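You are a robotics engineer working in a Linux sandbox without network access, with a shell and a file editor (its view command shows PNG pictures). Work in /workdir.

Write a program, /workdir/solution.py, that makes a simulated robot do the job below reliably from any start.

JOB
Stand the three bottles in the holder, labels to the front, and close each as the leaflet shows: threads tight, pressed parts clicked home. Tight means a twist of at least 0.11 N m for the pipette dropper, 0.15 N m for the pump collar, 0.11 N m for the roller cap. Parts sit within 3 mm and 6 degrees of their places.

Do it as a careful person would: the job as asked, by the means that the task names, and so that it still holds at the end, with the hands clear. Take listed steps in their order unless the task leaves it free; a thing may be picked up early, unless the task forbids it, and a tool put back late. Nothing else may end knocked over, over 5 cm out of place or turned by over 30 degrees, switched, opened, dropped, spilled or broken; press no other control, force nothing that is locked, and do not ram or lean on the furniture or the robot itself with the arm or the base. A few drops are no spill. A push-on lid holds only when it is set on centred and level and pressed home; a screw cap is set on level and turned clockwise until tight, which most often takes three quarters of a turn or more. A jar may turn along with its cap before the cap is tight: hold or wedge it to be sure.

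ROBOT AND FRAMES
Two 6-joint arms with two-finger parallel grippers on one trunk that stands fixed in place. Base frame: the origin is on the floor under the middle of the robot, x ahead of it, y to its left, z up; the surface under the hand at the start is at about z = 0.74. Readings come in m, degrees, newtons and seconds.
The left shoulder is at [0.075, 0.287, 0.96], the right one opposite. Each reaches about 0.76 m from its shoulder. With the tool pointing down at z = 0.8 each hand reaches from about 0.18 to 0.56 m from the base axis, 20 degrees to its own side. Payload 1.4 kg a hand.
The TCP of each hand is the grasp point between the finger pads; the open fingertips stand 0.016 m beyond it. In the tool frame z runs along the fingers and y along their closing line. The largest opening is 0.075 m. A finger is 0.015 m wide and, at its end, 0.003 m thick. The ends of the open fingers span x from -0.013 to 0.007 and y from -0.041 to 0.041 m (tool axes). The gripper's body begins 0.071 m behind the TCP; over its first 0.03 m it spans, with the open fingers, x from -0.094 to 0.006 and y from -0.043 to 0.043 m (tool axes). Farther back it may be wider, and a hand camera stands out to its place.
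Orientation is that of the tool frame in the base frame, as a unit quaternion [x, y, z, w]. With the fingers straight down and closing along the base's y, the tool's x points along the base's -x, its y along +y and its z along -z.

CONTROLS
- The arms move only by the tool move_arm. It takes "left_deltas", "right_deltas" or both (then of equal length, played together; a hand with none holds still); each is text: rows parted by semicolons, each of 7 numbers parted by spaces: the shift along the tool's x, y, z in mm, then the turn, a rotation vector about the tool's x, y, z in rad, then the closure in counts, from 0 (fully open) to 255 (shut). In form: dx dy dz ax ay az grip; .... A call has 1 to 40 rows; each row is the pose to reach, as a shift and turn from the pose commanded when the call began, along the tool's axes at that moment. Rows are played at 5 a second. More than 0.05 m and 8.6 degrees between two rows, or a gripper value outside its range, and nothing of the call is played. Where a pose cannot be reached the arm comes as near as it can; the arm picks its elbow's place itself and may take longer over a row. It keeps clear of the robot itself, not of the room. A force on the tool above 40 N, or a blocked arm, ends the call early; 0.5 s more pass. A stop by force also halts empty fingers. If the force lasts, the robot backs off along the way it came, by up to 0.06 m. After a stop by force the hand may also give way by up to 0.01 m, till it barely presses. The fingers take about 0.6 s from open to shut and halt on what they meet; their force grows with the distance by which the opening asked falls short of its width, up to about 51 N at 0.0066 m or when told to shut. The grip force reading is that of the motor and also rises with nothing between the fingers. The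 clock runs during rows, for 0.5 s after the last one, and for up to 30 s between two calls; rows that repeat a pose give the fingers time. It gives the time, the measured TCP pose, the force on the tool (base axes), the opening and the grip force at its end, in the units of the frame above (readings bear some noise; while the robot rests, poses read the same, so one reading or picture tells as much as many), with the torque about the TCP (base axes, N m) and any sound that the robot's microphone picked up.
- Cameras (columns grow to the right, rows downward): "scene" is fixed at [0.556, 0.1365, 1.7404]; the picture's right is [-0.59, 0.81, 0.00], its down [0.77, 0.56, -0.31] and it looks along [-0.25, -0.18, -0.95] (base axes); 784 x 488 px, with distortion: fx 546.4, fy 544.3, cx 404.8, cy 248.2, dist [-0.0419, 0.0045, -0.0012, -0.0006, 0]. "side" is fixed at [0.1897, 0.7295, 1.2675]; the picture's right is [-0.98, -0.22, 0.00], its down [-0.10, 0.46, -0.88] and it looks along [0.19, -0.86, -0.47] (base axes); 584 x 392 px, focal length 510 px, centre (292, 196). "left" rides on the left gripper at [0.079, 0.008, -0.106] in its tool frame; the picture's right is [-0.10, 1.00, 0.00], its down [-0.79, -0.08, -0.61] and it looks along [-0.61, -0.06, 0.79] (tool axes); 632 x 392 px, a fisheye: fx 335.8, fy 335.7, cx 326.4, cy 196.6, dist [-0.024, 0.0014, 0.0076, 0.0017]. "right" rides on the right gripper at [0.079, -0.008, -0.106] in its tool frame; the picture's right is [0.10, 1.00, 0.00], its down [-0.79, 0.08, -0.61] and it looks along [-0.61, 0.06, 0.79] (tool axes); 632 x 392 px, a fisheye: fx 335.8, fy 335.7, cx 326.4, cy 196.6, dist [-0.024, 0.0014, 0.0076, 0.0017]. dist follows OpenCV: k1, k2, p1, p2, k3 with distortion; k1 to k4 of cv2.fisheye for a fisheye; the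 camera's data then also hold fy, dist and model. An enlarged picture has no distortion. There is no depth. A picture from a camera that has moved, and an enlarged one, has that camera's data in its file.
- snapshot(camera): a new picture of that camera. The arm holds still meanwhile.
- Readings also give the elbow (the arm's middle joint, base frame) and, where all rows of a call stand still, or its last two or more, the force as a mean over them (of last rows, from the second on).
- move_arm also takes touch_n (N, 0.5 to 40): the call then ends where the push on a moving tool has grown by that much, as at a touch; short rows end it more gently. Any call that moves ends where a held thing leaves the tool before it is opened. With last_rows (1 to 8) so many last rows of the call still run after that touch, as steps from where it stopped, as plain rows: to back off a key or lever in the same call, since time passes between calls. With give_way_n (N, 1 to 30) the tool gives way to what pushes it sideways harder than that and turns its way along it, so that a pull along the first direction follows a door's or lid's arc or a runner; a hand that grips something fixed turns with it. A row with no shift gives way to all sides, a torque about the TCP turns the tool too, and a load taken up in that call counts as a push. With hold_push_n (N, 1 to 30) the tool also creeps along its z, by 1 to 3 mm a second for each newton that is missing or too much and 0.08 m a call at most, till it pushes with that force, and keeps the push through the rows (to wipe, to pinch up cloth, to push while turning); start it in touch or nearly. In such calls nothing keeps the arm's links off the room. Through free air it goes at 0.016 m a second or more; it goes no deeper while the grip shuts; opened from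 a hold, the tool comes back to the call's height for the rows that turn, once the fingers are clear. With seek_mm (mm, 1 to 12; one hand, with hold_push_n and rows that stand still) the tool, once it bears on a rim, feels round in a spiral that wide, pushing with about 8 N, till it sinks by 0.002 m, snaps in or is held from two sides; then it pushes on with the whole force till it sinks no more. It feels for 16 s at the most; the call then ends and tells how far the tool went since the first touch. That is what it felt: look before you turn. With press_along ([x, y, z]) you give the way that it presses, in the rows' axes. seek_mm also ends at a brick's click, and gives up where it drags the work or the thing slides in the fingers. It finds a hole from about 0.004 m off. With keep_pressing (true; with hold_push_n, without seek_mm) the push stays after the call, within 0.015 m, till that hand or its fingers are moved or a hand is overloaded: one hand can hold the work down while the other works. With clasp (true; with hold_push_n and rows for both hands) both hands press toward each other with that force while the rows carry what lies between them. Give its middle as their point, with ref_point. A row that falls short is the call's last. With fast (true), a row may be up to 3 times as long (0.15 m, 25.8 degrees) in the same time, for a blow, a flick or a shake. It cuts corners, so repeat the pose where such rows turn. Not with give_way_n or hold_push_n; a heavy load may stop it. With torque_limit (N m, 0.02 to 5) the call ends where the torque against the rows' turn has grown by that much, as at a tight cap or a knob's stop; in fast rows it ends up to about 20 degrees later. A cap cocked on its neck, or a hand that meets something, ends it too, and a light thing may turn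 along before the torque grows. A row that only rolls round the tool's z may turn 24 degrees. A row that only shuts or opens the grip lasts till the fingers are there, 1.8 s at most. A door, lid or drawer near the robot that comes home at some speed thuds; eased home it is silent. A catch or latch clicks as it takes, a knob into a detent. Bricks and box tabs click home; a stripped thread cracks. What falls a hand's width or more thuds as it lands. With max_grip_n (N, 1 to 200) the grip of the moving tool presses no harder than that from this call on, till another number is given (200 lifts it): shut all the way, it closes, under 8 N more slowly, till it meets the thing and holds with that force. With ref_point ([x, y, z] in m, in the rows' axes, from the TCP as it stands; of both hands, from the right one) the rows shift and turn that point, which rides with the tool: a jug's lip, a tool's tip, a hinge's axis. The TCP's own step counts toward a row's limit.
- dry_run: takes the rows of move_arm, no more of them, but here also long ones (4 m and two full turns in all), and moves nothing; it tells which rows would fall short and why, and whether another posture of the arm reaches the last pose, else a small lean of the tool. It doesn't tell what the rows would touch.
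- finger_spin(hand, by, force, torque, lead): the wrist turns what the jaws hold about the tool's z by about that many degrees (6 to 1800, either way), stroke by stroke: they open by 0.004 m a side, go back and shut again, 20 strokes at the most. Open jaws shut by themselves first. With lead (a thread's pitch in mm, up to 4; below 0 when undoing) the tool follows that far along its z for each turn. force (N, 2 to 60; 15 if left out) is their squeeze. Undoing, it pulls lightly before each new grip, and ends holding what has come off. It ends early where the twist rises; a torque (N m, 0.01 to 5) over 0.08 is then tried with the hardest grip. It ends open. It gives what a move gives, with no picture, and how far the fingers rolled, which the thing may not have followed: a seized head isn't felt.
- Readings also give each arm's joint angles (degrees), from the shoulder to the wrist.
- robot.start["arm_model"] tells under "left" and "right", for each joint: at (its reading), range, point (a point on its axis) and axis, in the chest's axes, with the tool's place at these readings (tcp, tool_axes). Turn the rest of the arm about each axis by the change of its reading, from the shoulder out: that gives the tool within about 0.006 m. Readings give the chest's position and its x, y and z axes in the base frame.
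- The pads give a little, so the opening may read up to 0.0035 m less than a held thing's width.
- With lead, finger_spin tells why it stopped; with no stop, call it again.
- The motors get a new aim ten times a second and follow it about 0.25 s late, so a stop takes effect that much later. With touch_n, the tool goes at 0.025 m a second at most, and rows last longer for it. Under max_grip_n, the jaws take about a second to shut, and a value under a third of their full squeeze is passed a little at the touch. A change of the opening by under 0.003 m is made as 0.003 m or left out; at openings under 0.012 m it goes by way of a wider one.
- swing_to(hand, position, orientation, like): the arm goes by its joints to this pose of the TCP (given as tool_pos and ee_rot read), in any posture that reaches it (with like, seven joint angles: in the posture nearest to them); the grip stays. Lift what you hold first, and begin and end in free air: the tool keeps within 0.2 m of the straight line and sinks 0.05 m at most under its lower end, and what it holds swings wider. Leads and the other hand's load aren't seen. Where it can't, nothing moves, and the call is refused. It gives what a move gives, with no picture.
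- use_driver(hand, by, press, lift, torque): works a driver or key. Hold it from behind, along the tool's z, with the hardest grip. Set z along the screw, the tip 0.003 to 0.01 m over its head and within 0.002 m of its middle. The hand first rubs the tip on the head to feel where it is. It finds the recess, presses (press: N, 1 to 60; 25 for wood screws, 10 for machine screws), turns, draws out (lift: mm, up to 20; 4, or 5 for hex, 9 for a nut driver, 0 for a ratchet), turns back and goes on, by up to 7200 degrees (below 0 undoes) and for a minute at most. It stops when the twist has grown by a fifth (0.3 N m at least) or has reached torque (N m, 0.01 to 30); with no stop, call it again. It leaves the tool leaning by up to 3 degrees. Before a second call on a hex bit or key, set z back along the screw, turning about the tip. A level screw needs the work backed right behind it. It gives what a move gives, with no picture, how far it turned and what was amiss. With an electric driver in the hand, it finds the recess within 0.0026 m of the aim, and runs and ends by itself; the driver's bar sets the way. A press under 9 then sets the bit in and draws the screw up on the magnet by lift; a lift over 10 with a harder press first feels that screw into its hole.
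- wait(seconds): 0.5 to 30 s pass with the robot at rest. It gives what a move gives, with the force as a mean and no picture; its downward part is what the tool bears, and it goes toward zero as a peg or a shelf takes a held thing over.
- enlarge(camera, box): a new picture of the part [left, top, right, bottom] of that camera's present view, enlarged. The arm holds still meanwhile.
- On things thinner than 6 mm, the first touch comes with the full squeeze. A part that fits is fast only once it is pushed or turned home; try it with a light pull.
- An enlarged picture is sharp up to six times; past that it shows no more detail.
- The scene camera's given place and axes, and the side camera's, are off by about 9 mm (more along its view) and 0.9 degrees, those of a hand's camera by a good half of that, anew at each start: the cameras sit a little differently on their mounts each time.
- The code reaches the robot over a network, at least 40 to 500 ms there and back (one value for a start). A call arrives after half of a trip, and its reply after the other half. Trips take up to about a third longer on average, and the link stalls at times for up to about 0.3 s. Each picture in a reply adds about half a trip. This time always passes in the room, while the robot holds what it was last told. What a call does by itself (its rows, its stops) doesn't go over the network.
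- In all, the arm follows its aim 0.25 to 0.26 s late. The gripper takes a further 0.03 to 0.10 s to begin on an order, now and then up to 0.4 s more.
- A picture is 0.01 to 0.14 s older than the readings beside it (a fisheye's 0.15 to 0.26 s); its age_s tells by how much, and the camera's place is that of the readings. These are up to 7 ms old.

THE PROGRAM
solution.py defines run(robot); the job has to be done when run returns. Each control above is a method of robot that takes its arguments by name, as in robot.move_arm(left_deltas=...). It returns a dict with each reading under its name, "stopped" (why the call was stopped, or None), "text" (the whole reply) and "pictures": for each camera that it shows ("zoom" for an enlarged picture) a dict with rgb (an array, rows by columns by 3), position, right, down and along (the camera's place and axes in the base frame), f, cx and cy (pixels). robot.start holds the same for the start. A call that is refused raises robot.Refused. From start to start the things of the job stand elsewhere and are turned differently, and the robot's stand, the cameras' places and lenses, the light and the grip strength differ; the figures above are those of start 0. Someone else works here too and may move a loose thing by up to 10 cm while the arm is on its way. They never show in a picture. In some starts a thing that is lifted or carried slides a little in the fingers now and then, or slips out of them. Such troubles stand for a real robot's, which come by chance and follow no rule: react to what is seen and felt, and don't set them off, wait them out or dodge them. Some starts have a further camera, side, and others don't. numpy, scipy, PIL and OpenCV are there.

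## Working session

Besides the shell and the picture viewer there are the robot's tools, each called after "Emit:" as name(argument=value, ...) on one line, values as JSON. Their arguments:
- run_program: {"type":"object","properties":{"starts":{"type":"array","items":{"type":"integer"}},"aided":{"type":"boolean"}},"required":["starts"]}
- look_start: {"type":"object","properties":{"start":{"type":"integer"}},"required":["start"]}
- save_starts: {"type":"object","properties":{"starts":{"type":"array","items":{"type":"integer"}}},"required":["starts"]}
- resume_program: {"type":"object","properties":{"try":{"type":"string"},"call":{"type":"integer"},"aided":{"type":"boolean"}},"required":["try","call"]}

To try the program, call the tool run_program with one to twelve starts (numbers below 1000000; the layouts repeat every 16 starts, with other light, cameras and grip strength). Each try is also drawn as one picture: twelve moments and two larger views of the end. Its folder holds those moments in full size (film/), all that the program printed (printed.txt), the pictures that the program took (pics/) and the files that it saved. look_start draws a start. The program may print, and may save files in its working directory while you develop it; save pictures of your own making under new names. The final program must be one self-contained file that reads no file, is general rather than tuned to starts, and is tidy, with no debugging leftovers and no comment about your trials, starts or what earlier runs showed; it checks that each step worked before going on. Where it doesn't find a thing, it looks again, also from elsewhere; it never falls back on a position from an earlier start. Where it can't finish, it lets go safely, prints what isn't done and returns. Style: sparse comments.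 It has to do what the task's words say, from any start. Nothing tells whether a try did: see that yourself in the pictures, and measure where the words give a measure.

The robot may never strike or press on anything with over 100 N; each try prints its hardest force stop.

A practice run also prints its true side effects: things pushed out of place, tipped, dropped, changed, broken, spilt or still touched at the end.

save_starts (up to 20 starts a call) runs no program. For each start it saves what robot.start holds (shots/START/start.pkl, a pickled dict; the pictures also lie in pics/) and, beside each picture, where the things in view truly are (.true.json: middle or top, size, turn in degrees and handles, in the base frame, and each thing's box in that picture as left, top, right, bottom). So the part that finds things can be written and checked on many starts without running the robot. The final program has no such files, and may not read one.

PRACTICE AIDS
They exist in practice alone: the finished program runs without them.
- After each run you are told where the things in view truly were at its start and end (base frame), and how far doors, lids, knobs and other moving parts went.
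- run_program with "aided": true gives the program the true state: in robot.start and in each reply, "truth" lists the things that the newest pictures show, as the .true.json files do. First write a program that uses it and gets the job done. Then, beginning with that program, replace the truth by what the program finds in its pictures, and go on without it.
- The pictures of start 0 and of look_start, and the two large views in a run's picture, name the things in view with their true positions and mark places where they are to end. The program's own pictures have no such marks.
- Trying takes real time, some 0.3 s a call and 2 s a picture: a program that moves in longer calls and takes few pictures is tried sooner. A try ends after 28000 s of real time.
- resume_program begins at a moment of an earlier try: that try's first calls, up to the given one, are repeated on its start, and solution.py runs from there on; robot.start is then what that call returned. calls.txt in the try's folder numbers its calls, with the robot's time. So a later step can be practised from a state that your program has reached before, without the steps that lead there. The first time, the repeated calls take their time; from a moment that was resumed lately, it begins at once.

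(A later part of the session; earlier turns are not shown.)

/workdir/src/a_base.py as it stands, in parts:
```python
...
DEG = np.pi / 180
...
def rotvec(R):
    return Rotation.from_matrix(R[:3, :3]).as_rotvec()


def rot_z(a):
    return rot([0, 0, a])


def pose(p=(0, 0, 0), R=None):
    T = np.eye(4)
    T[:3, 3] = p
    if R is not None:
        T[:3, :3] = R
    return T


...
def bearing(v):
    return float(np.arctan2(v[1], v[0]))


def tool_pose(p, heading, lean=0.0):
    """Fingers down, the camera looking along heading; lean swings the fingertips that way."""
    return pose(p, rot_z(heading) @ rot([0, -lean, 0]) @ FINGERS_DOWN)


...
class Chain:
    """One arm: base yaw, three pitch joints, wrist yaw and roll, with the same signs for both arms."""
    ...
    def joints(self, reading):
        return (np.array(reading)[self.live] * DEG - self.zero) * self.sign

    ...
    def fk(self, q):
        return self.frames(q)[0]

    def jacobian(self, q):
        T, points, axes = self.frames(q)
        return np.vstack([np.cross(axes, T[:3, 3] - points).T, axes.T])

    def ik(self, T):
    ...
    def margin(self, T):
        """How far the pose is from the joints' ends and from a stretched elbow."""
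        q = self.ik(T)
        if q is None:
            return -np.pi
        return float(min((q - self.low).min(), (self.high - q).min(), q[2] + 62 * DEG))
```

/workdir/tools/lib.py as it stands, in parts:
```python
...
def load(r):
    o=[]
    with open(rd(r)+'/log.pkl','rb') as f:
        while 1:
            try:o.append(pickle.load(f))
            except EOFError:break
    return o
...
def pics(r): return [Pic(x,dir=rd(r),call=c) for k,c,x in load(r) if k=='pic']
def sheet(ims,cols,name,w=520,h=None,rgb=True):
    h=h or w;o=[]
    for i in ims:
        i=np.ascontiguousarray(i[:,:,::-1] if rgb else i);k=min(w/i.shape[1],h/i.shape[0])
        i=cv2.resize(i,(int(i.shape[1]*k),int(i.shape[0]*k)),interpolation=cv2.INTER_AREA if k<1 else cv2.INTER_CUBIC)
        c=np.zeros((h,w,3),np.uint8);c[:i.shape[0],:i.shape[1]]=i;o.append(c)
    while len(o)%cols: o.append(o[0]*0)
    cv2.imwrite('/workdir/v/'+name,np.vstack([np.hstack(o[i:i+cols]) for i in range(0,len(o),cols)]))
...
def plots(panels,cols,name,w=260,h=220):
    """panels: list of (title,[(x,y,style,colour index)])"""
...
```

View /workdir/start0/pics/000_scene.png

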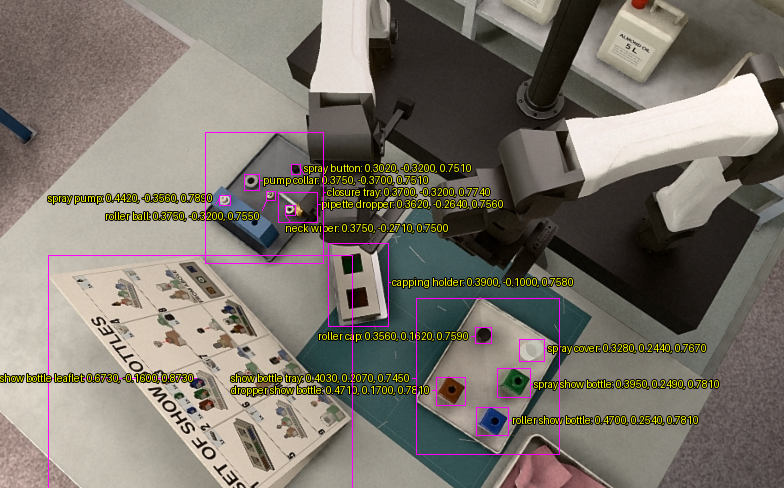

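```bash
cd /workdir; cat exp/e3.py exp/e5.py; python3 -c "
from tools.lib import *
P=pics('6.13')
print([(p['n'],p['tag']) for p in P])
print(P[40]['r']['truth'])
"; ls v | head -80
```

```text
def run(robot):
    tr={t['name']:np.array(t['centre'])*1000 for t in robot.start['truth']}
    L=XArm(robot,'left',robot.start['arm_model']);R=XArm(robot,'right',robot.start['arm_model'])
    S=robot.start['pictures']['side']
    def fixed(tag,A,cam,p,half):
        S=robot.start['pictures'][cam]
        c=np.array([S['right'],S['down'],S['along']])@(p-np.array(S['position'])*1000)
        u=c[:2]/c[2]*S['f']+[S['cx'],S['cy']];h=half/c[2]*S['f']
        r=A.call('enlarge',camera=cam,box=[int(x) for x in(*(u-h),*(u+h))])
        dump('pic',dict(tag=tag,side=cam,read=A.read(),r=A.r[A.side+'_width'],**r['pictures']['zoom']))
    R.swing(tool_pose([280,-430,960],0))
    L.swing(tool_pose([330,300,1000],0))
    if abs(tr['capping holder'][0]-390)<1:
        c=np.array(S['position'])*1000;p=np.array([330,300,1000.])
        v=unit(c-p);z=unit(-UP+v*v[2])
        for tag,Rm in(('along y',np.array([np.cross(v,z),v,z]).T),('along x',np.array([v,np.cross(z,v),z]).T)):
            T=pose(p,Rm);dbg(tag,L.chain.margin(T)/DEG)
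            L.go(T,hold=4)
            for g in(0,200):
                L.play([T]*5,[g]*5)
                fixed('finger '+tag,L,'side',apply(L.read(),[0,0,-20]),55)
            fixed('hand '+tag,L,'side',apply(L.read(),[0,0,-70]),140)
    L.go(tool_pose([280,430,960],0))
    for n in('capping holder','closure tray','show bottle tray'):
        for cam in('scene','side'): fixed(n,L,cam,tr[n],140)
    rng=np.random.default_rng(0)
    H=tr['capping holder']
    for A in(R,L):
        k=0
        while k<22:
            h=bearing(H-A.chain.base)+rng.uniform(-100,100)*DEG;lean=rng.uniform(-10,35)*DEG
            T=tool_pose([0,0,0],h,lean);T=turned(T,[*rng.uniform(-.2,.2,2),0],np.zeros(3))
            d=(T@A.mount)[:3,:3]@unit([0,-.33,1])
            T=shifted(T,H+[0,0,18]-d*rng.uniform(220,330)-(T@A.mount)[:3,3])
            if A.chain.margin(T)<6*DEG or T[2,3]<850 or T[0,3]>500: continue
            k+=1
            A.go(T,hold=3)
            A.pic('cal',H,1.9)
        A.go(tool_pose([280,430 if A is L else -430,960],0))
def run(robot):
    A=XArm(robot,'right',robot.start['arm_model']);c=A.chain;out=[]
    def readq():
        q=c.joints(A.r['right_joint angles']);J=c.jacobian(q);T=c.fk(q);R=A.read()
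        e=np.r_[R[:3,3]-T[:3,3],rotvec(R[:3,:3]@T[:3,:3].T)];W=np.diag(1/np.array([.07]*3+[.0008]*3)**2)
        return q+np.linalg.solve(J.T@W@J+np.eye(6)/(.035*DEG)**2,J.T@W@e)
    T=tool_pose([470,-130,880],.4,12*DEG);A.swing(T);A.go(T,hold=3);q0=c.ik(T)
    rng=np.random.default_rng(0);d=np.array([.35,1.2,-1.0,.8,.6,.65])*DEG
    for mode,(per,a0,a1,n) in enumerate([(1,2.2,.6,24),(2,1.7,.6,18),(3,1.5,.7,12)]):
        for k in range(7):
            q=q0+rng.uniform(-.7,.7,6)*DEG
            A.play([c.fk(q+(-1)**i*a*d) for i,a in enumerate(np.linspace(a0,a1,n)) for _ in range(per)]+[c.fk(q)]*2)
            out.append(('dither',mode,q,readq(),A.r['right_force'],A.r['right_wrist_torque']))
    dump('out',out)
[(1, 'finger'), (2, 'finger'), (3, 'finger'), (4, 'finger'), (5, 'finger'), (6, 'cal'), (7, 'cal'), (8, 'cal'), (9, 'cal'), (10, 'cal'), (11, 'cal'), (12, 'cal'), (13, 'cal'), (14, 'cal'), (15, 'cal'), (16, 'cal'), (17, 'cal'), (18, 'cal'), (19, 'cal'), (20, 'neck wiper'), (21, 'neck wiper'), (22, 'neck wiper'), (23, 'roller ball'), (24, 'roller ball'), (25, 'roller ball'), (26, 'pump collar'), (27, 'pump collar'), (28, 'pump collar'), (29, 'spray button'), (30, 'spray button'), (31, 'spray button'), (32, 'spray pump'), (33, 'spray pump'), (34, 'spray pump'), (35, 'pipette dropper'), (36, 'pipette dropper'), (37, 'pipette dropper'), (38, 'closure tray'), (39, 'closure tray'), (40, 'closure tray'), (41, 'step'), (42, 'step'), (43, 'step'), (44, 'step'), (45, 'step'), (46, 'step'), (47, 'step'), (48, 'step'), (49, 'step'), (50, 'step'), (51, 'step'), (52, 'step'), (53, 'step'), (54, 'step'), (55, 'step'), (56, 'step'), (57, 'step'), (58, 'step'), (59, 'step'), (60, 'step'), (61, 'step'), (62, 'step'), (63, 'step'), (64, 'step'), (65, 'step'), (66, 'step'), (67, 'step'),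 (68, 'step'), (69, 'step'), (70, 'step'), (71, 'step'), (72, 'step'), (73, 'step'), (74, 'step'), (75, 'finger'), (76, 'finger'), (77, 'finger'), (78, 'finger'), (79, 'finger'), (80, 'cal'), (81, 'cal'), (82, 'cal'), (83, 'cal'), (84, 'cal'), (85, 'cal'), (86, 'cal'), (87, 'cal'), (88, 'cal'), (89, 'cal'), (90, 'cal'), (91, 'cal'), (92, 'cal'), (93, 'cal'), (94, 'roller cap'), (95, 'roller cap'), (96, 'roller cap'), (97, 'spray cover'), (98, 'spray cover'), (99, 'spray cover'), (100, 'spray show bottle'), (101, 'spray show bottle'), (102, 'spray show bottle'), (103, 'dropper show bottle'), (104, 'dropper show bottle'), (105, 'dropper show bottle'), (106, 'roller show bottle'), (107, 'roller show bottle'), (108, 'roller show bottle'), (109, 'show bottle tray'), (110, 'show bottle tray'), (111, 'show bottle tray')]
[{'name': 'capping holder', 'centre': [0.417, -0.061, 0.758], 'size': [0.21, 0.09, 0.036], 'yaw': -34.0, 'tilt': 0, 'foot_top_z': [0.74, 0.776]}, {'name': 'dropper show bottle', 'centre': [0.506, 0.154, 0.781], 'size': [0.034, 0.034, 0.074], 'yaw': -90.0, 'tilt': 0, 'foot_top_z': [0.744, 0.818]}, {'name': 'spray show bottle', 'centre': [0.437, 0.238, 0.781], 'size': [0.034, 0.034, 0.074], 'yaw': -90.0, 'tilt': 0, 'foot_top_z': [0.744, 0.818]}, {'name': 'roller show bottle', 'centre': [0.512, 0.238, 0.781], 'size': [0.034, 0.034, 0.074], 'yaw': -90.0, 'tilt': 0, 'foot_top_z': [0.744, 0.818]}, {'name': 'spray pump', 'centre': [0.494, -0.302, 0.789], 'size': [0.02, 0.02, 0.079], 'yaw': -86.0, 'tilt': 0, 'foot_top_z': [0.75, 0.829]}, {'name': 'neck wiper', 'centre': [0.421, -0.221, 0.75], 'size': [0.017, 0.017, 0.013], 'yaw': -86.0, 'tilt': 0, 'foot_top_z': [0.744, 0.757]}, {'name': 'pipette dropper', 'centre': [0.345, -0.335, 0.756], 'size': [0.025, 0.025, 0.099],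 'yaw': -32.0, 'tilt': 85, 'foot_top_z': [0.736, 0.775]}, {'name': 'pump collar', 'centre': [0.428, -0.321, 0.751], 'size': [0.026, 0.026, 0.014], 'yaw': -86.0, 'tilt': 0, 'foot_top_z': [0.744, 0.758]}, {'name': 'spray button', 'centre': [0.352, -0.276, 0.751], 'size': [0.014, 0.014, 0.014], 'yaw': -86.0, 'tilt': 0, 'foot_top_z': [0.744, 0.758]}, {'name': 'spray cover', 'centre': [0.37, 0.239, 0.767], 'size': [0.033, 0.033, 0.047], 'yaw': -90.0, 'tilt': 0, 'foot_top_z': [0.744, 0.791]}, {'name': 'roller ball', 'centre': [0.424, -0.271, 0.755], 'size': [0.015, 0.015, 0.022], 'yaw': -86.0, 'tilt': 0, 'foot_top_z': [0.744, 0.766]}, {'name': 'roller cap', 'centre': [0.391, 0.154, 0.759], 'size': [0.024, 0.024, 0.031], 'yaw': -90.0, 'tilt': 0, 'foot_top_z': [0.744, 0.775]}, {'name': 'closure tray', 'centre': [0.419, -0.272, 0.774], 'size': [0.17, 0.22, 0.068], 'yaw': -86.0, 'tilt': 0, 'foot_top_z': [0.74, 0.808]}, {'name': 'show bottle tray', 'centre': [0.441, 0.196, 0.745], 'size': [0.17, 0.22, 0.011], 'yaw': -90.0, 'tilt': 0, 'foot_top_z': [0.74, 0.751]}, {'name': 'show bottle leaflet', 'centre': [0.728, 0.009, 0.873], 'size': [0.42, 0.193, 0.265], 'yaw': -85.0, 'tilt': 0, 'foot_top_z': [0.74, 1.005]}, {'name': 'face cloth', 'centre': [0.596, 0.466, 0.758], 'corners': [[0.694, 0.554, 0.756], [0.505, 0.555, 0.747], [0.496, 0.403, 0.747], [0.694, 0.376, 0.751]], 'top_z': 0.788, 'own_corners': [[0.694, 0.554, 0.756], [0.505, 0.555, 0.747], [0.496, 0.403, 0.747], [0.694, 0.376, 0.751]], 'lies_open': 0.39}]
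a.jpg
a.png
b.jpg
c.jpg
l.png
sc0.jpg
sc1.jpg
sc2.jpg
sc3.jpg
t.png
```

```bash
cd /workdir; python3 -c "
from tools.lib import *
P=pics('6.13')
sheet([P[i]['rgb'] for i in list(range(19,37))],6,'a.jpg',330)
sheet([P[i]['rgb'] for i in list(range(93,111))],6,'b.jpg',330)
"
```

```text
(no output)
```

View /workdir/v/a.jpg

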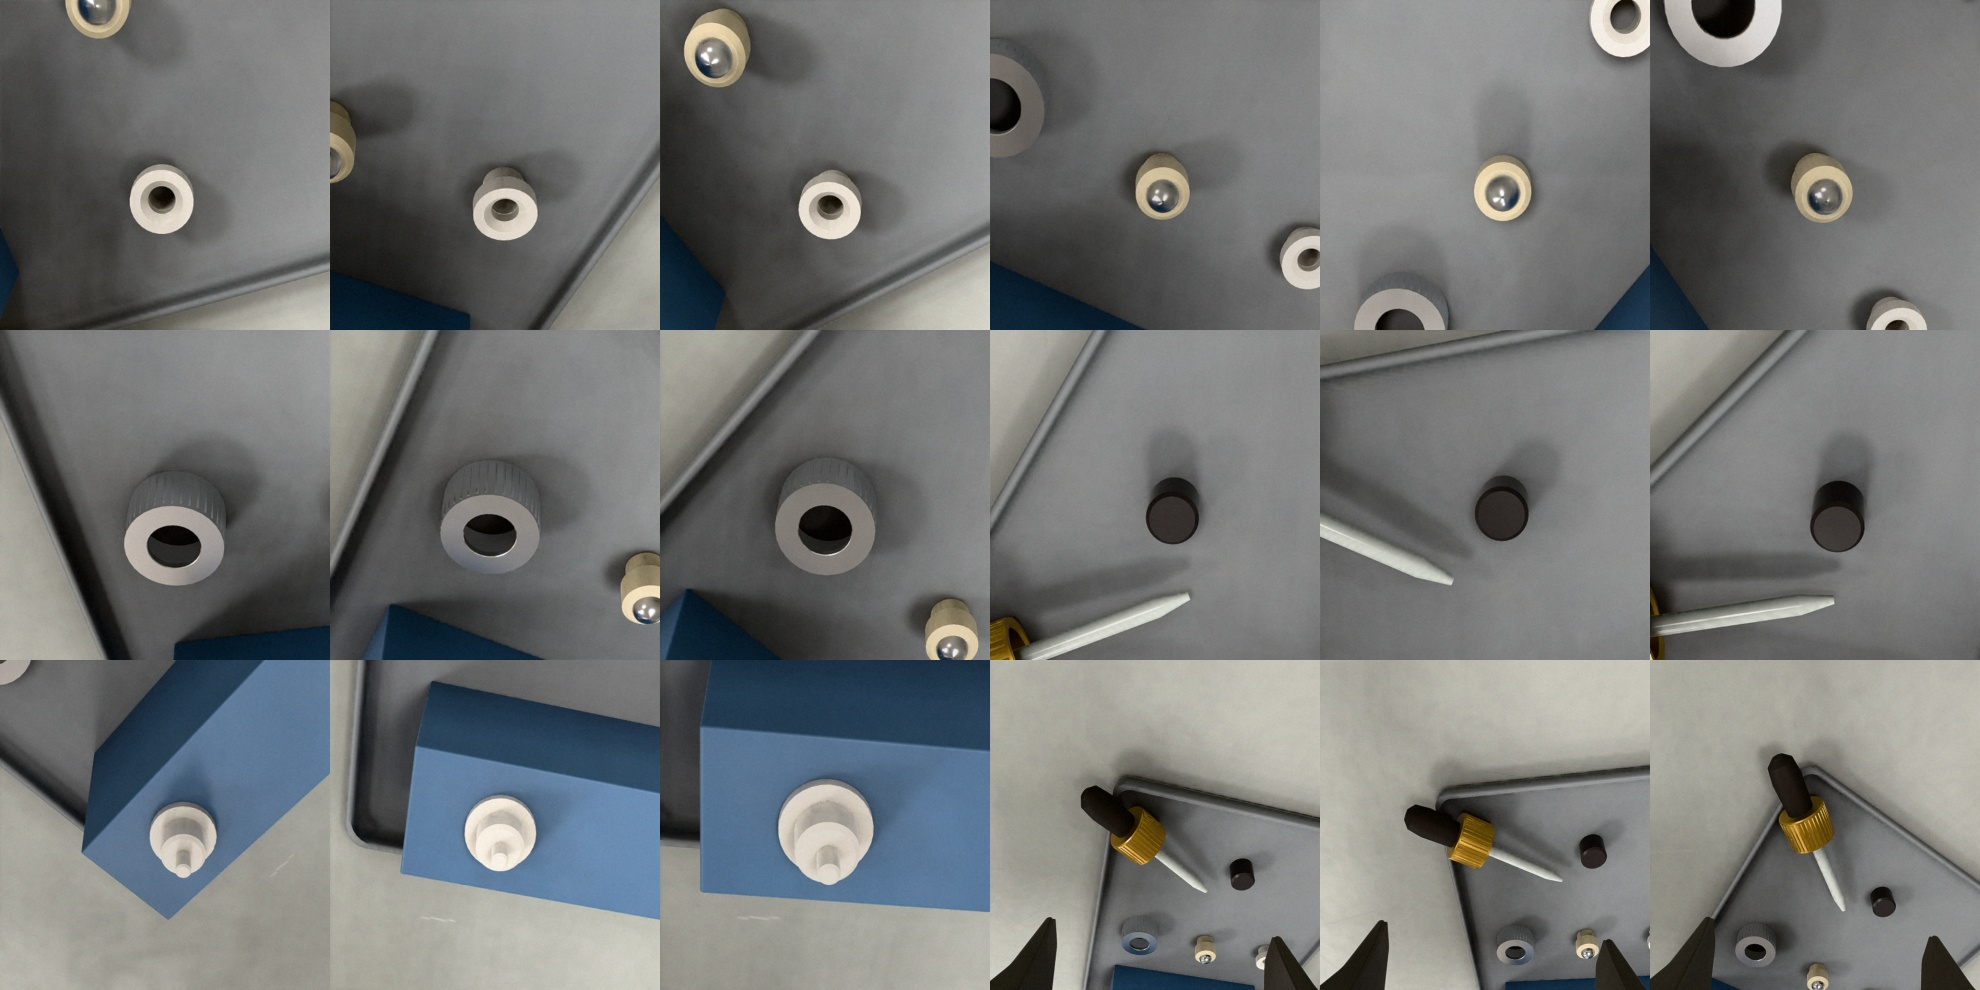

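View /workdir/v/b.jpg

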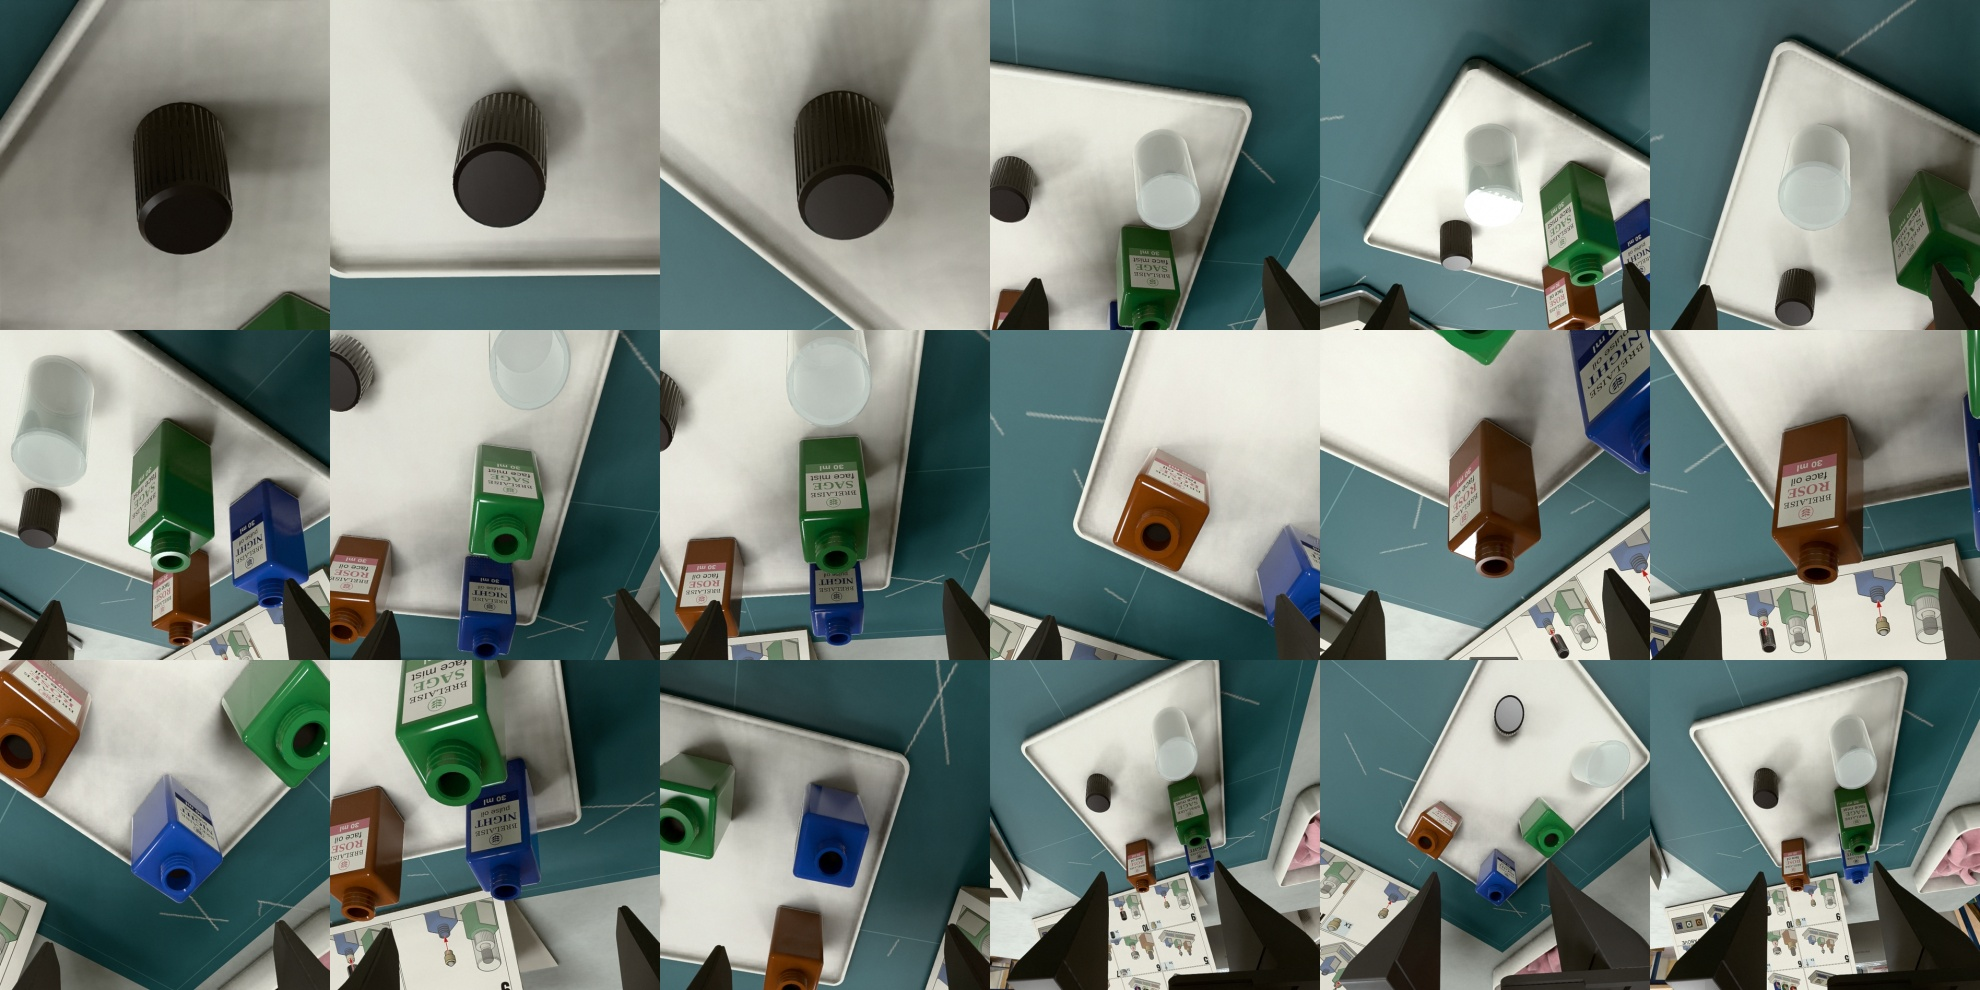

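```bash
cd /workdir; cat > /tmp/reach.py <<'E'
import sys; sys.path.insert(0,'/workdir')
from tools.lib import *
src('a','b','c',g=globals())
import json
for s in range(16):
    S=pickle.load(open(f'shots/{s}/start.pkl','rb'))
    C={k:Chain(S['arm_model'][k],np.array(S['chest position'])) for k in('left','right')}
    if s==0: print(C['right'].points,C['right'].rest,C['right'].low/DEG,C['right'].high/DEG)
    tr={}
    for f in glob.glob(f'shots/{s}/pics/*.true.json'):
        j=json.load(open(f))
        for t in (j if isinstance(j,list) else j['things']): tr[t['name']]=t
    def need(a,p,m=3):
        h=bearing(p-C[a].base)
        for l in range(0,80,2):
            if C[a].margin(tool_pose(p,h,l*DEG))>m*DEG: return l
        return 99
    H=tr['capping holder'];c=np.array(H['centre'])*1000;R=rot_z(H['yaw']*DEG)
    o=[]
    for x in(-65,0,65):
        p=c+R@[x,0,0];p[2]=843
        o.append('%2d/%2d (%2d/%2d)'%(need('left',p),need('right',p),need('left',p+[0,0,60]),need('right',p+[0,0,60])))
    pk=[need('right',np.array(tr[n]['centre'])*1000+[0,0,40]) for n in('neck wiper','pipette dropper','spray pump','pump collar','spray button','roller ball')]
    pl=[need('left',np.array(tr[n]['centre'])*1000+[0,0,70]) for n in('dropper show bottle','spray show bottle','roller show bottle','spray cover','roller cap')]
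    print(s,c[:2],H['yaw'],o,pk,pl,tr['show bottle leaflet']['centre'][:2],tr['show bottle leaflet']['yaw'])
E
python3 /tmp/reach.py
```

```text
[[  60.   -300.    919.  ]
 [  80.   -299.92  959.9 ]
 [  80.02 -299.98 1223.87]
 [ 324.95 -299.95 1283.95]
 [ 364.51 -299.98 1209.95]
 [ 324.98 -300.   1174.65]] [[  -1.      0.      0.    281.  ]
 [   0.      1.      0.   -299.98]
 [   0.      0.     -1.   1043.6 ]
 [   0.      0.      0.      1.  ]] [-148.  -88.  -88. -178.  -88. -118.] [173. 118.  85.  -2.  88. 118.]
0 [ 390. -100.] -134.0 ['12/ 0 (16/ 2)', '12/ 0 (16/ 0)', '16/ 0 (20/ 0)'] [0, 0, 0, 0, 0, 0] [0, 0, 0, 0, 0] [0.673, -0.16] -98.0Traceback (most recent call last):
  File "/tmp/reach.py", line 25, in <module>
    print(s,c[:2],H['yaw'],o,pk,pl,tr['show bottle leaflet']['centre'][:2],tr['show bottle leaflet']['yaw'])
                                   ~~^^^^^^^^^^^^^^^^^^^^^^^
KeyError: 'show bottle leaflet'
```

```bash
cd /workdir; sed -i "s/,tr\['show bottle leaflet'\]\['centre'\]\[:2\],tr\['show bottle leaflet'\]\['yaw'\])/,[(tr[k]['centre'][:2],tr[k]['yaw']) for k in tr if 'leaflet' in k])/" /tmp/reach.py; python3 /tmp/reach.py | tail -16
```

```text
0 [ 390. -100.] -134.0 ['12/ 0 (16/ 2)', '12/ 0 (16/ 0)', '16/ 0 (20/ 0)'] [0, 0, 0, 0, 0, 0] [0, 0, 0, 0, 0] [([0.673, -0.16], -98.0)]
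1 [476. -91.] 113.0 ['38/ 0 (42/ 4)', '24/ 0 (28/ 4)', '10/ 2 (16/ 6)'] [0, 0, 0, 0, 0, 0] [2, 0, 6, 0, 0] []
2 [ 391. -190.] -172.0 ['36/ 0 (40/ 0)', '30/ 0 (32/ 0)', '24/ 0 (28/ 0)'] [0, 0, 0, 0, 0, 0] [16, 0, 8, 0, 0] []
3 [493. -75.] -154.0 ['32/20 (36/24)', '24/ 6 (28/10)', '20/ 0 (24/ 0)'] [0, 16, 20, 4, 0, 2] [30, 8, 24, 0, 4] []
4 [ 544. -163.] -22.0 ['34/ 0 (38/ 2)', '48/ 8 (52/14)', '66/20 (68/26)'] [0, 0, 20, 4, 0, 0] [30, 20, 36, 4, 4] []
5 [ 441. -154.] 21.0 ['26/ 0 (30/ 0)', '30/ 0 (34/ 0)', '34/ 2 (38/ 6)'] [0, 0, 0, 0, 0, 0] [10, 0, 0, 0, 0] []
6 [ 426. -129.] -63.0 [' 8/ 0 (12/ 0)', '22/ 0 (26/ 0)', '38/ 0 (42/ 0)'] [0, 0, 0, 0, 0, 0] [8, 0, 0, 0, 0] []
7 [ 461. -114.] -36.0 ['10/ 0 (16/ 0)', '26/ 0 (30/ 0)', '40/ 2 (44/ 8)'] [0, 0, 0, 0, 0, 0] [18, 0, 12, 0, 0] []
8 [392.   3.] -97.0 [' 0/ 8 ( 0/12)', ' 0/ 0 ( 0/ 2)', ' 4/ 0 (10/ 0)'] [0, 0, 0, 0, 0, 0] [0, 0, 0, 0, 0] []
9 [ 469. -193.] 124.0 ['58/ 0 (60/ 2)', '40/ 0 (44/ 0)', '26/ 0 (30/ 0)'] [0, 0, 0, 0, 0, 0] [12, 0, 4, 0, 0] [([0.689, -0.291], -90.0)]
10 [ 478. -116.] -64.0 ['14/ 0 (20/ 4)', '28/ 0 (32/ 2)', '44/ 0 (46/ 4)'] [0, 0, 6, 0, 0, 0] [18, 0, 16, 0, 0] []
11 [ 586. -122.] -85.0 ['38/26 (42/30)', '50/20 (52/26)', '64/18 (66/22)'] [0, 0, 18, 4, 0, 0] [22, 0, 18, 0, 0] []
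12 [499.  60.] -11.0 [' 0/14 ( 0/20)', ' 8/24 (12/28)', '22/34 (26/38)'] [4, 0, 12, 0, 0, 0] [20, 2, 20, 0, 0] []
13 [417. -61.] -34.0 [' 0/ 0 ( 0/ 0)', '10/ 0 (14/ 0)', '24/ 0 (28/ 4)'] [0, 0, 0, 0, 0, 0] [2, 0, 0, 0, 0] [([0.728, 0.009], -85.0)]
14 [522. -71.] 150.0 ['44/20 (48/24)', '30/12 (34/16)', '14/ 4 (20/ 8)'] [0, 0, 2, 0, 0, 0] [18, 0, 12, 0, 0] []
15 [513.  33.] -66.0 [' 2/26 ( 6/30)', '14/22 (18/26)', '26/20 (30/24)'] [0, 0, 2, 0, 0, 0] [14, 0, 16, 0, 0] []
```

```bash
cd /workdir; cat exp/e4.py; cat > /tmp/r.py <<'E'
import sys; sys.path.insert(0,'/workdir')
from tools.lib import *
src('a','b','c',g=globals())
S=pickle.load(open(f'shots/1/start.pkl','rb'));c=Chain(S['arm_model']['right'],np.array(S['chest position']))
for r in('7.17','7.22'):
    L=load(r);print(r,len(L),set(k for k,_,_ in L))
    print(L[5][2][2],L[5][2][4]['text'])
E
python3 /tmp/r.py
```

```text
def run(robot):
    tr={t['name']:np.array(t['centre'])*1000 for t in robot.start['truth']}
    L=XArm(robot,'left',robot.start['arm_model']);R=XArm(robot,'right',robot.start['arm_model'])
    R.swing(tool_pose([280,-430,960],0));L.swing(tool_pose([280,430,960],0))
    rng=np.random.default_rng(int(tr['capping holder'][0]))
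    H=tr['capping holder']
    def aim(A,p,d0,d1,zmin,hr=100,l1=35):
        while True:
            h=bearing(p-A.chain.base)+rng.uniform(-hr,hr)*DEG;lean=rng.uniform(-5,l1)*DEG
            T=tool_pose([0,0,0],h,lean);T=turned(T,[*rng.uniform(-.1,.1,2),0],np.zeros(3))
            d=(T@A.mount)[:3,:3]@unit([0,-.33,1])
            T=shifted(T,p-d*rng.uniform(d0,d1)-(T@A.mount)[:3,3])
            if A.chain.margin(T)>6*DEG and T[2,3]>zmin and T[0,3]<520: return T
    for A in(R,L):
        T=tool_pose([400,-330 if A is R else 200,900],0,10*DEG);A.go(T)
        for g in(0,100,170,220,255):
            A.play([T]*5,[g]*5);A.pic('finger',apply(A.read(),[0,0,-22]),1.7 if g<150 else 2.4)
        A.play([T]*5,[0]*5)
        for k in range(14):
            A.go(aim(A,H+[0,0,18],220,330,850),hold=3);A.pic('cal',H,1.9)
        A.go(raised(A.cmd,50))
        for n in(['neck wiper','roller ball','pump collar','spray button','spray pump','pipette dropper','closure tray'] if A is R else ['roller cap','spray cover','spray show bottle','dropper show bottle','roller show bottle','show bottle tray']):
            p=tr[n]+[0,0,30 if n=='spray pump' else 0]
            for k in range(3):
                if 'tray' in n: A.go(aim(A,p+[30,0,0],250,330,870,60),hold=3);A.pic(n,p+[30,0,0],1.6)
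                else: A.go(aim(A,p,170,260,865,70,42),hold=3);A.pic(n,p,2.8 if('bottle' in n or 'dropper' in n or 'cover' in n) else 5.5)
        if A is R:
            T=tool_pose(H+[-10,-10,100],bearing(H-A.chain.base),12*DEG);A.go(T,hold=4);A.pic('step',H,1.9)
            for ax in range(3):
                for s in[3]*4+[-3]*6+[6]:
                    A.go(shifted(A.cmd,np.eye(3)[ax]*s));A.pic('step',H,1.9)
        A.go(raised(A.cmd,50));A.go(tool_pose([280,430 if A is L else -430,960],0))
7.17 212 {'read'}
{'right_deltas': '-0.005 0.775 0.001 -0.000363 0.000000 -0.001707 0'} clock: 5.9
left_tool_pos: [0.2657, 0.0648, 1.0021]
left_ee_rot: [0.005, 1.0, 0.001, 0.005]
left_force: [0.1, -0.4, -0.6]
left_wrist_torque: [-0.02, 0.03, 0.0]
left_width: 0.075
left_finger_force: 0.0
left_joint angles: [43.6, 15.7, 0.0, 81.5, 82.4, 90.5, 43.0]
left_elbow: [0.1261, 0.2369, 1.2141]
right_tool_pos: [0.4637, -0.1295, 0.8805]
right_ee_rot: [-0.194, 0.976, 0.022, 0.094]
right_force: [-5.9, -0.8, -0.5]
right_wrist_torque: [-0.01, 0.08, -0.05]
right_width: 0.075
right_finger_force: 0.1
right_joint angles: [22.8, 39.0, 0.0, 73.9, 55.9, 89.7, 0.3]
right_elbow: [0.2321, -0.228, 1.165]
right joints allow a turn about the tool's z of: [120.0, -120.0]
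chest position: [-0.0, 0.0001, 0.96]
chest axes: [[1.0, 0.0, 0.0], [0.0, 1.0, 0.0], [0.0, 0.0, 1.0]]
7.22 212 {'read'}
{'right_deltas': '-0.005 0.775 0.001 -0.000363 0.000000 -0.001707 0'} clock: 7.4
left_tool_pos: [0.3124, 0.1221, 0.9668]
left_ee_rot: [0.002, 1.0, -0.001, 0.004]
left_force: [-0.3, -0.7, 0.2]
left_wrist_torque: [-0.07, 0.02, 0.02]
left_width: 0.075
left_finger_force: 0.1
left_joint angles: [31.0, 15.8, 0.0, 89.5, 74.3, 90.1, 30.8]
left_elbow: [0.1388, 0.2533, 1.2139]
right_tool_pos: [0.4623, -0.1286, 0.8795]
right_ee_rot: [-0.195, 0.976, 0.024, 0.092]
right_force: [-4.1, -1.6, -0.2]
right_wrist_torque: [0.03, 0.14, -0.09]
right_width: 0.075
right_finger_force: 0.1
right_joint angles: [22.8, 39.1, 0.0, 74.1, 56.0, 89.4, 0.4]
right_elbow: [0.2321, -0.2279, 1.1648]
right joints allow a turn about the tool's z of: [120.0, -120.0]
chest position: [0.0001, 0.0, 0.9602]
chest axes: [[1.0, 0.0, 0.0], [0.0, 1.0, 0.0], [0.0, 0.0, 1.0]]
```

```bash
cd /workdir; cat > /tmp/r.py <<'E'
import sys; sys.path.insert(0,'/workdir')
from tools.lib import *
src('a','b','c',g=globals())
S=pickle.load(open(f'shots/1/start.pkl','rb'));c=Chain(S['arm_model']['right'],np.array(S['chest position']))
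def readq(r):
    q=c.joints(r['right_joint angles']);J=c.jacobian(q);T=c.fk(q);R=pose(np.array(r['right_tool_pos'])*1000,Rotation.from_quat(r['right_ee_rot']).as_matrix())
    e=np.r_[R[:3,3]-T[:3,3],rotvec(R[:3,:3]@T[:3,:3].T)];W=np.diag(1/np.array([.07]*3+[.0008]*3)**2)
    return q+np.linalg.solve(J.T@W@J+np.eye(6)/(.035*DEG)**2,J.T@W@e)
P=[]
for r in('7.17','7.22'):
    L=load(r);qc=np.array([c.ik(x[3]) for _,_,x in L])/DEG;q=np.array([readq(x[4]) for _,_,x in L])/DEG
    d=np.abs(np.diff(qc,axis=0));
    for j in range(6):
        i=np.flatnonzero((d[:,j]>.02)&((d>.02).sum(1)==1))+1
        P.append(('%s j%d'%(r,j),[(qc[i,j]-qc[1,j],q[i,j]-qc[1,j],'-o',0)]))
plots(P,6,'a.png',300,300)
print(repr(L[5][2][4]['right_tool_pos']),L[5][2][4].keys())
E
python3 /tmp/r.py
```

```text
[0.4623, -0.1286, 0.8795] dict_keys(['stopped', 'text', 'clock', 'left_tool_pos', 'left_ee_rot', 'left_force', 'left_wrist_torque', 'left_width', 'left_finger_force', 'left_joint angles', 'left_elbow', 'right_tool_pos', 'right_ee_rot', 'right_force', 'right_wrist_torque', 'right_width', 'right_finger_force', 'right_joint angles', 'right_elbow', "right joints allow a turn about the tool's z of", 'chest position', 'chest axes'])
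```

View /workdir/v/a.png

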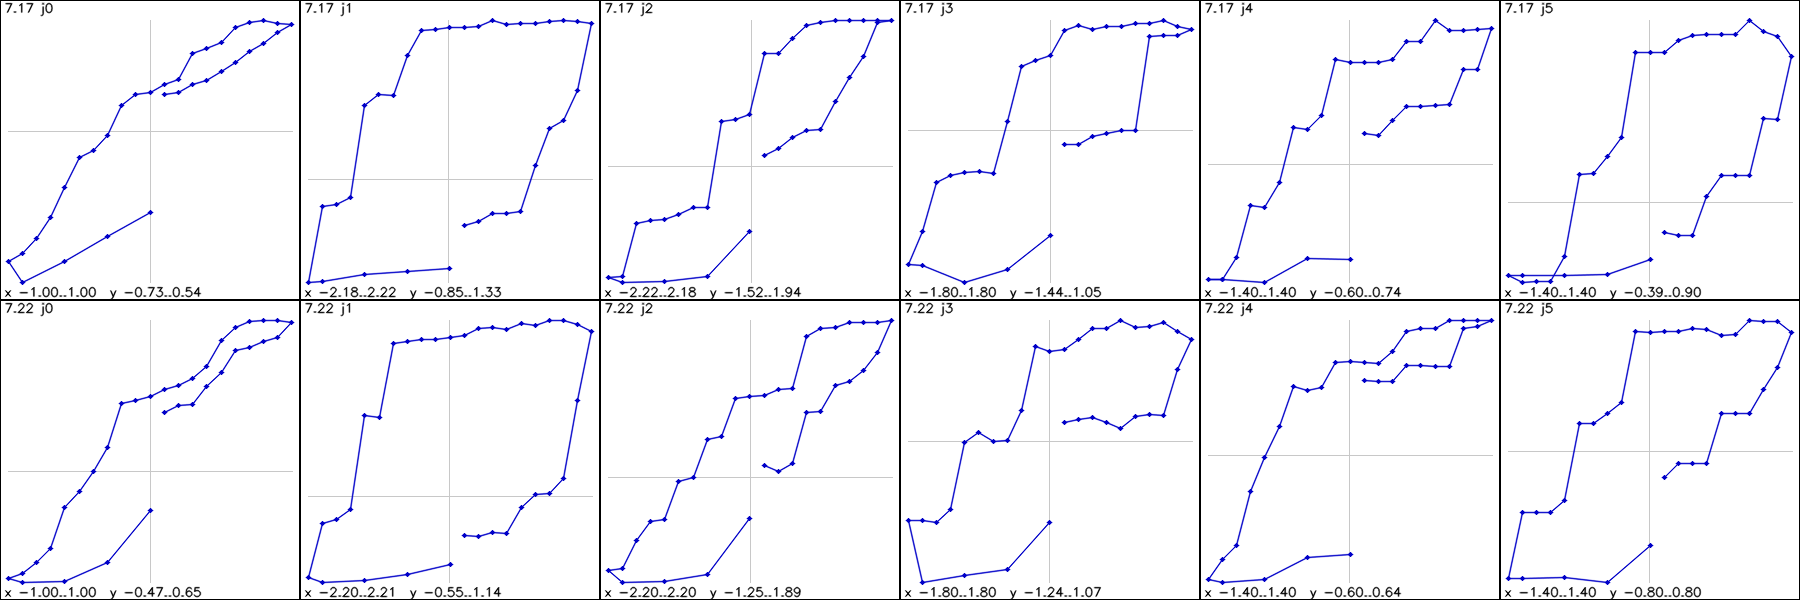

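```bash
cd /workdir; cat > /tmp/r.py <<'E'
import sys; sys.path.insert(0,'/workdir')
from tools.lib import *
src('a','b','c',g=globals())
A=pics('6.13')+pics('6.1')+pics('6.6')
def best(n,k,crop):
    P=sorted([p for p in A if p['tag']==n],key=lambda p:-p['along'][2])[:k]
    print(n,[round(np.degrees(np.arccos(-p['along'][2]))) for p in P])
    return [p['rgb'][::-1,::-1][316-crop-30:316+crop-30,316-crop:316+crop] for p in P]
sheet(best('neck wiper',2,150)+best('roller ball',2,150)+best('spray pump',2,170)+best('pump collar',1,190)+best('spray button',1,150)+best('roller cap',1,230)+best('spray cover',1,200)+best('pipette dropper',2,260),4,'a.jpg',460)
sheet(best('dropper show bottle',3,280)+best('spray show bottle',3,280)+best('roller show bottle',2,280),4,'b.jpg',480)
E
python3 /tmp/r.py
```

```text
neck wiper [57, 55]
roller ball [64, 51]
spray pump [63, 59]
pump collar [66]
spray button [55]
roller cap [70]
spray cover [68]
pipette dropper [63, 60]
dropper show bottle [81, 69, 68]
spray show bottle [71, 68, 59]
roller show bottle [77, 74]
```

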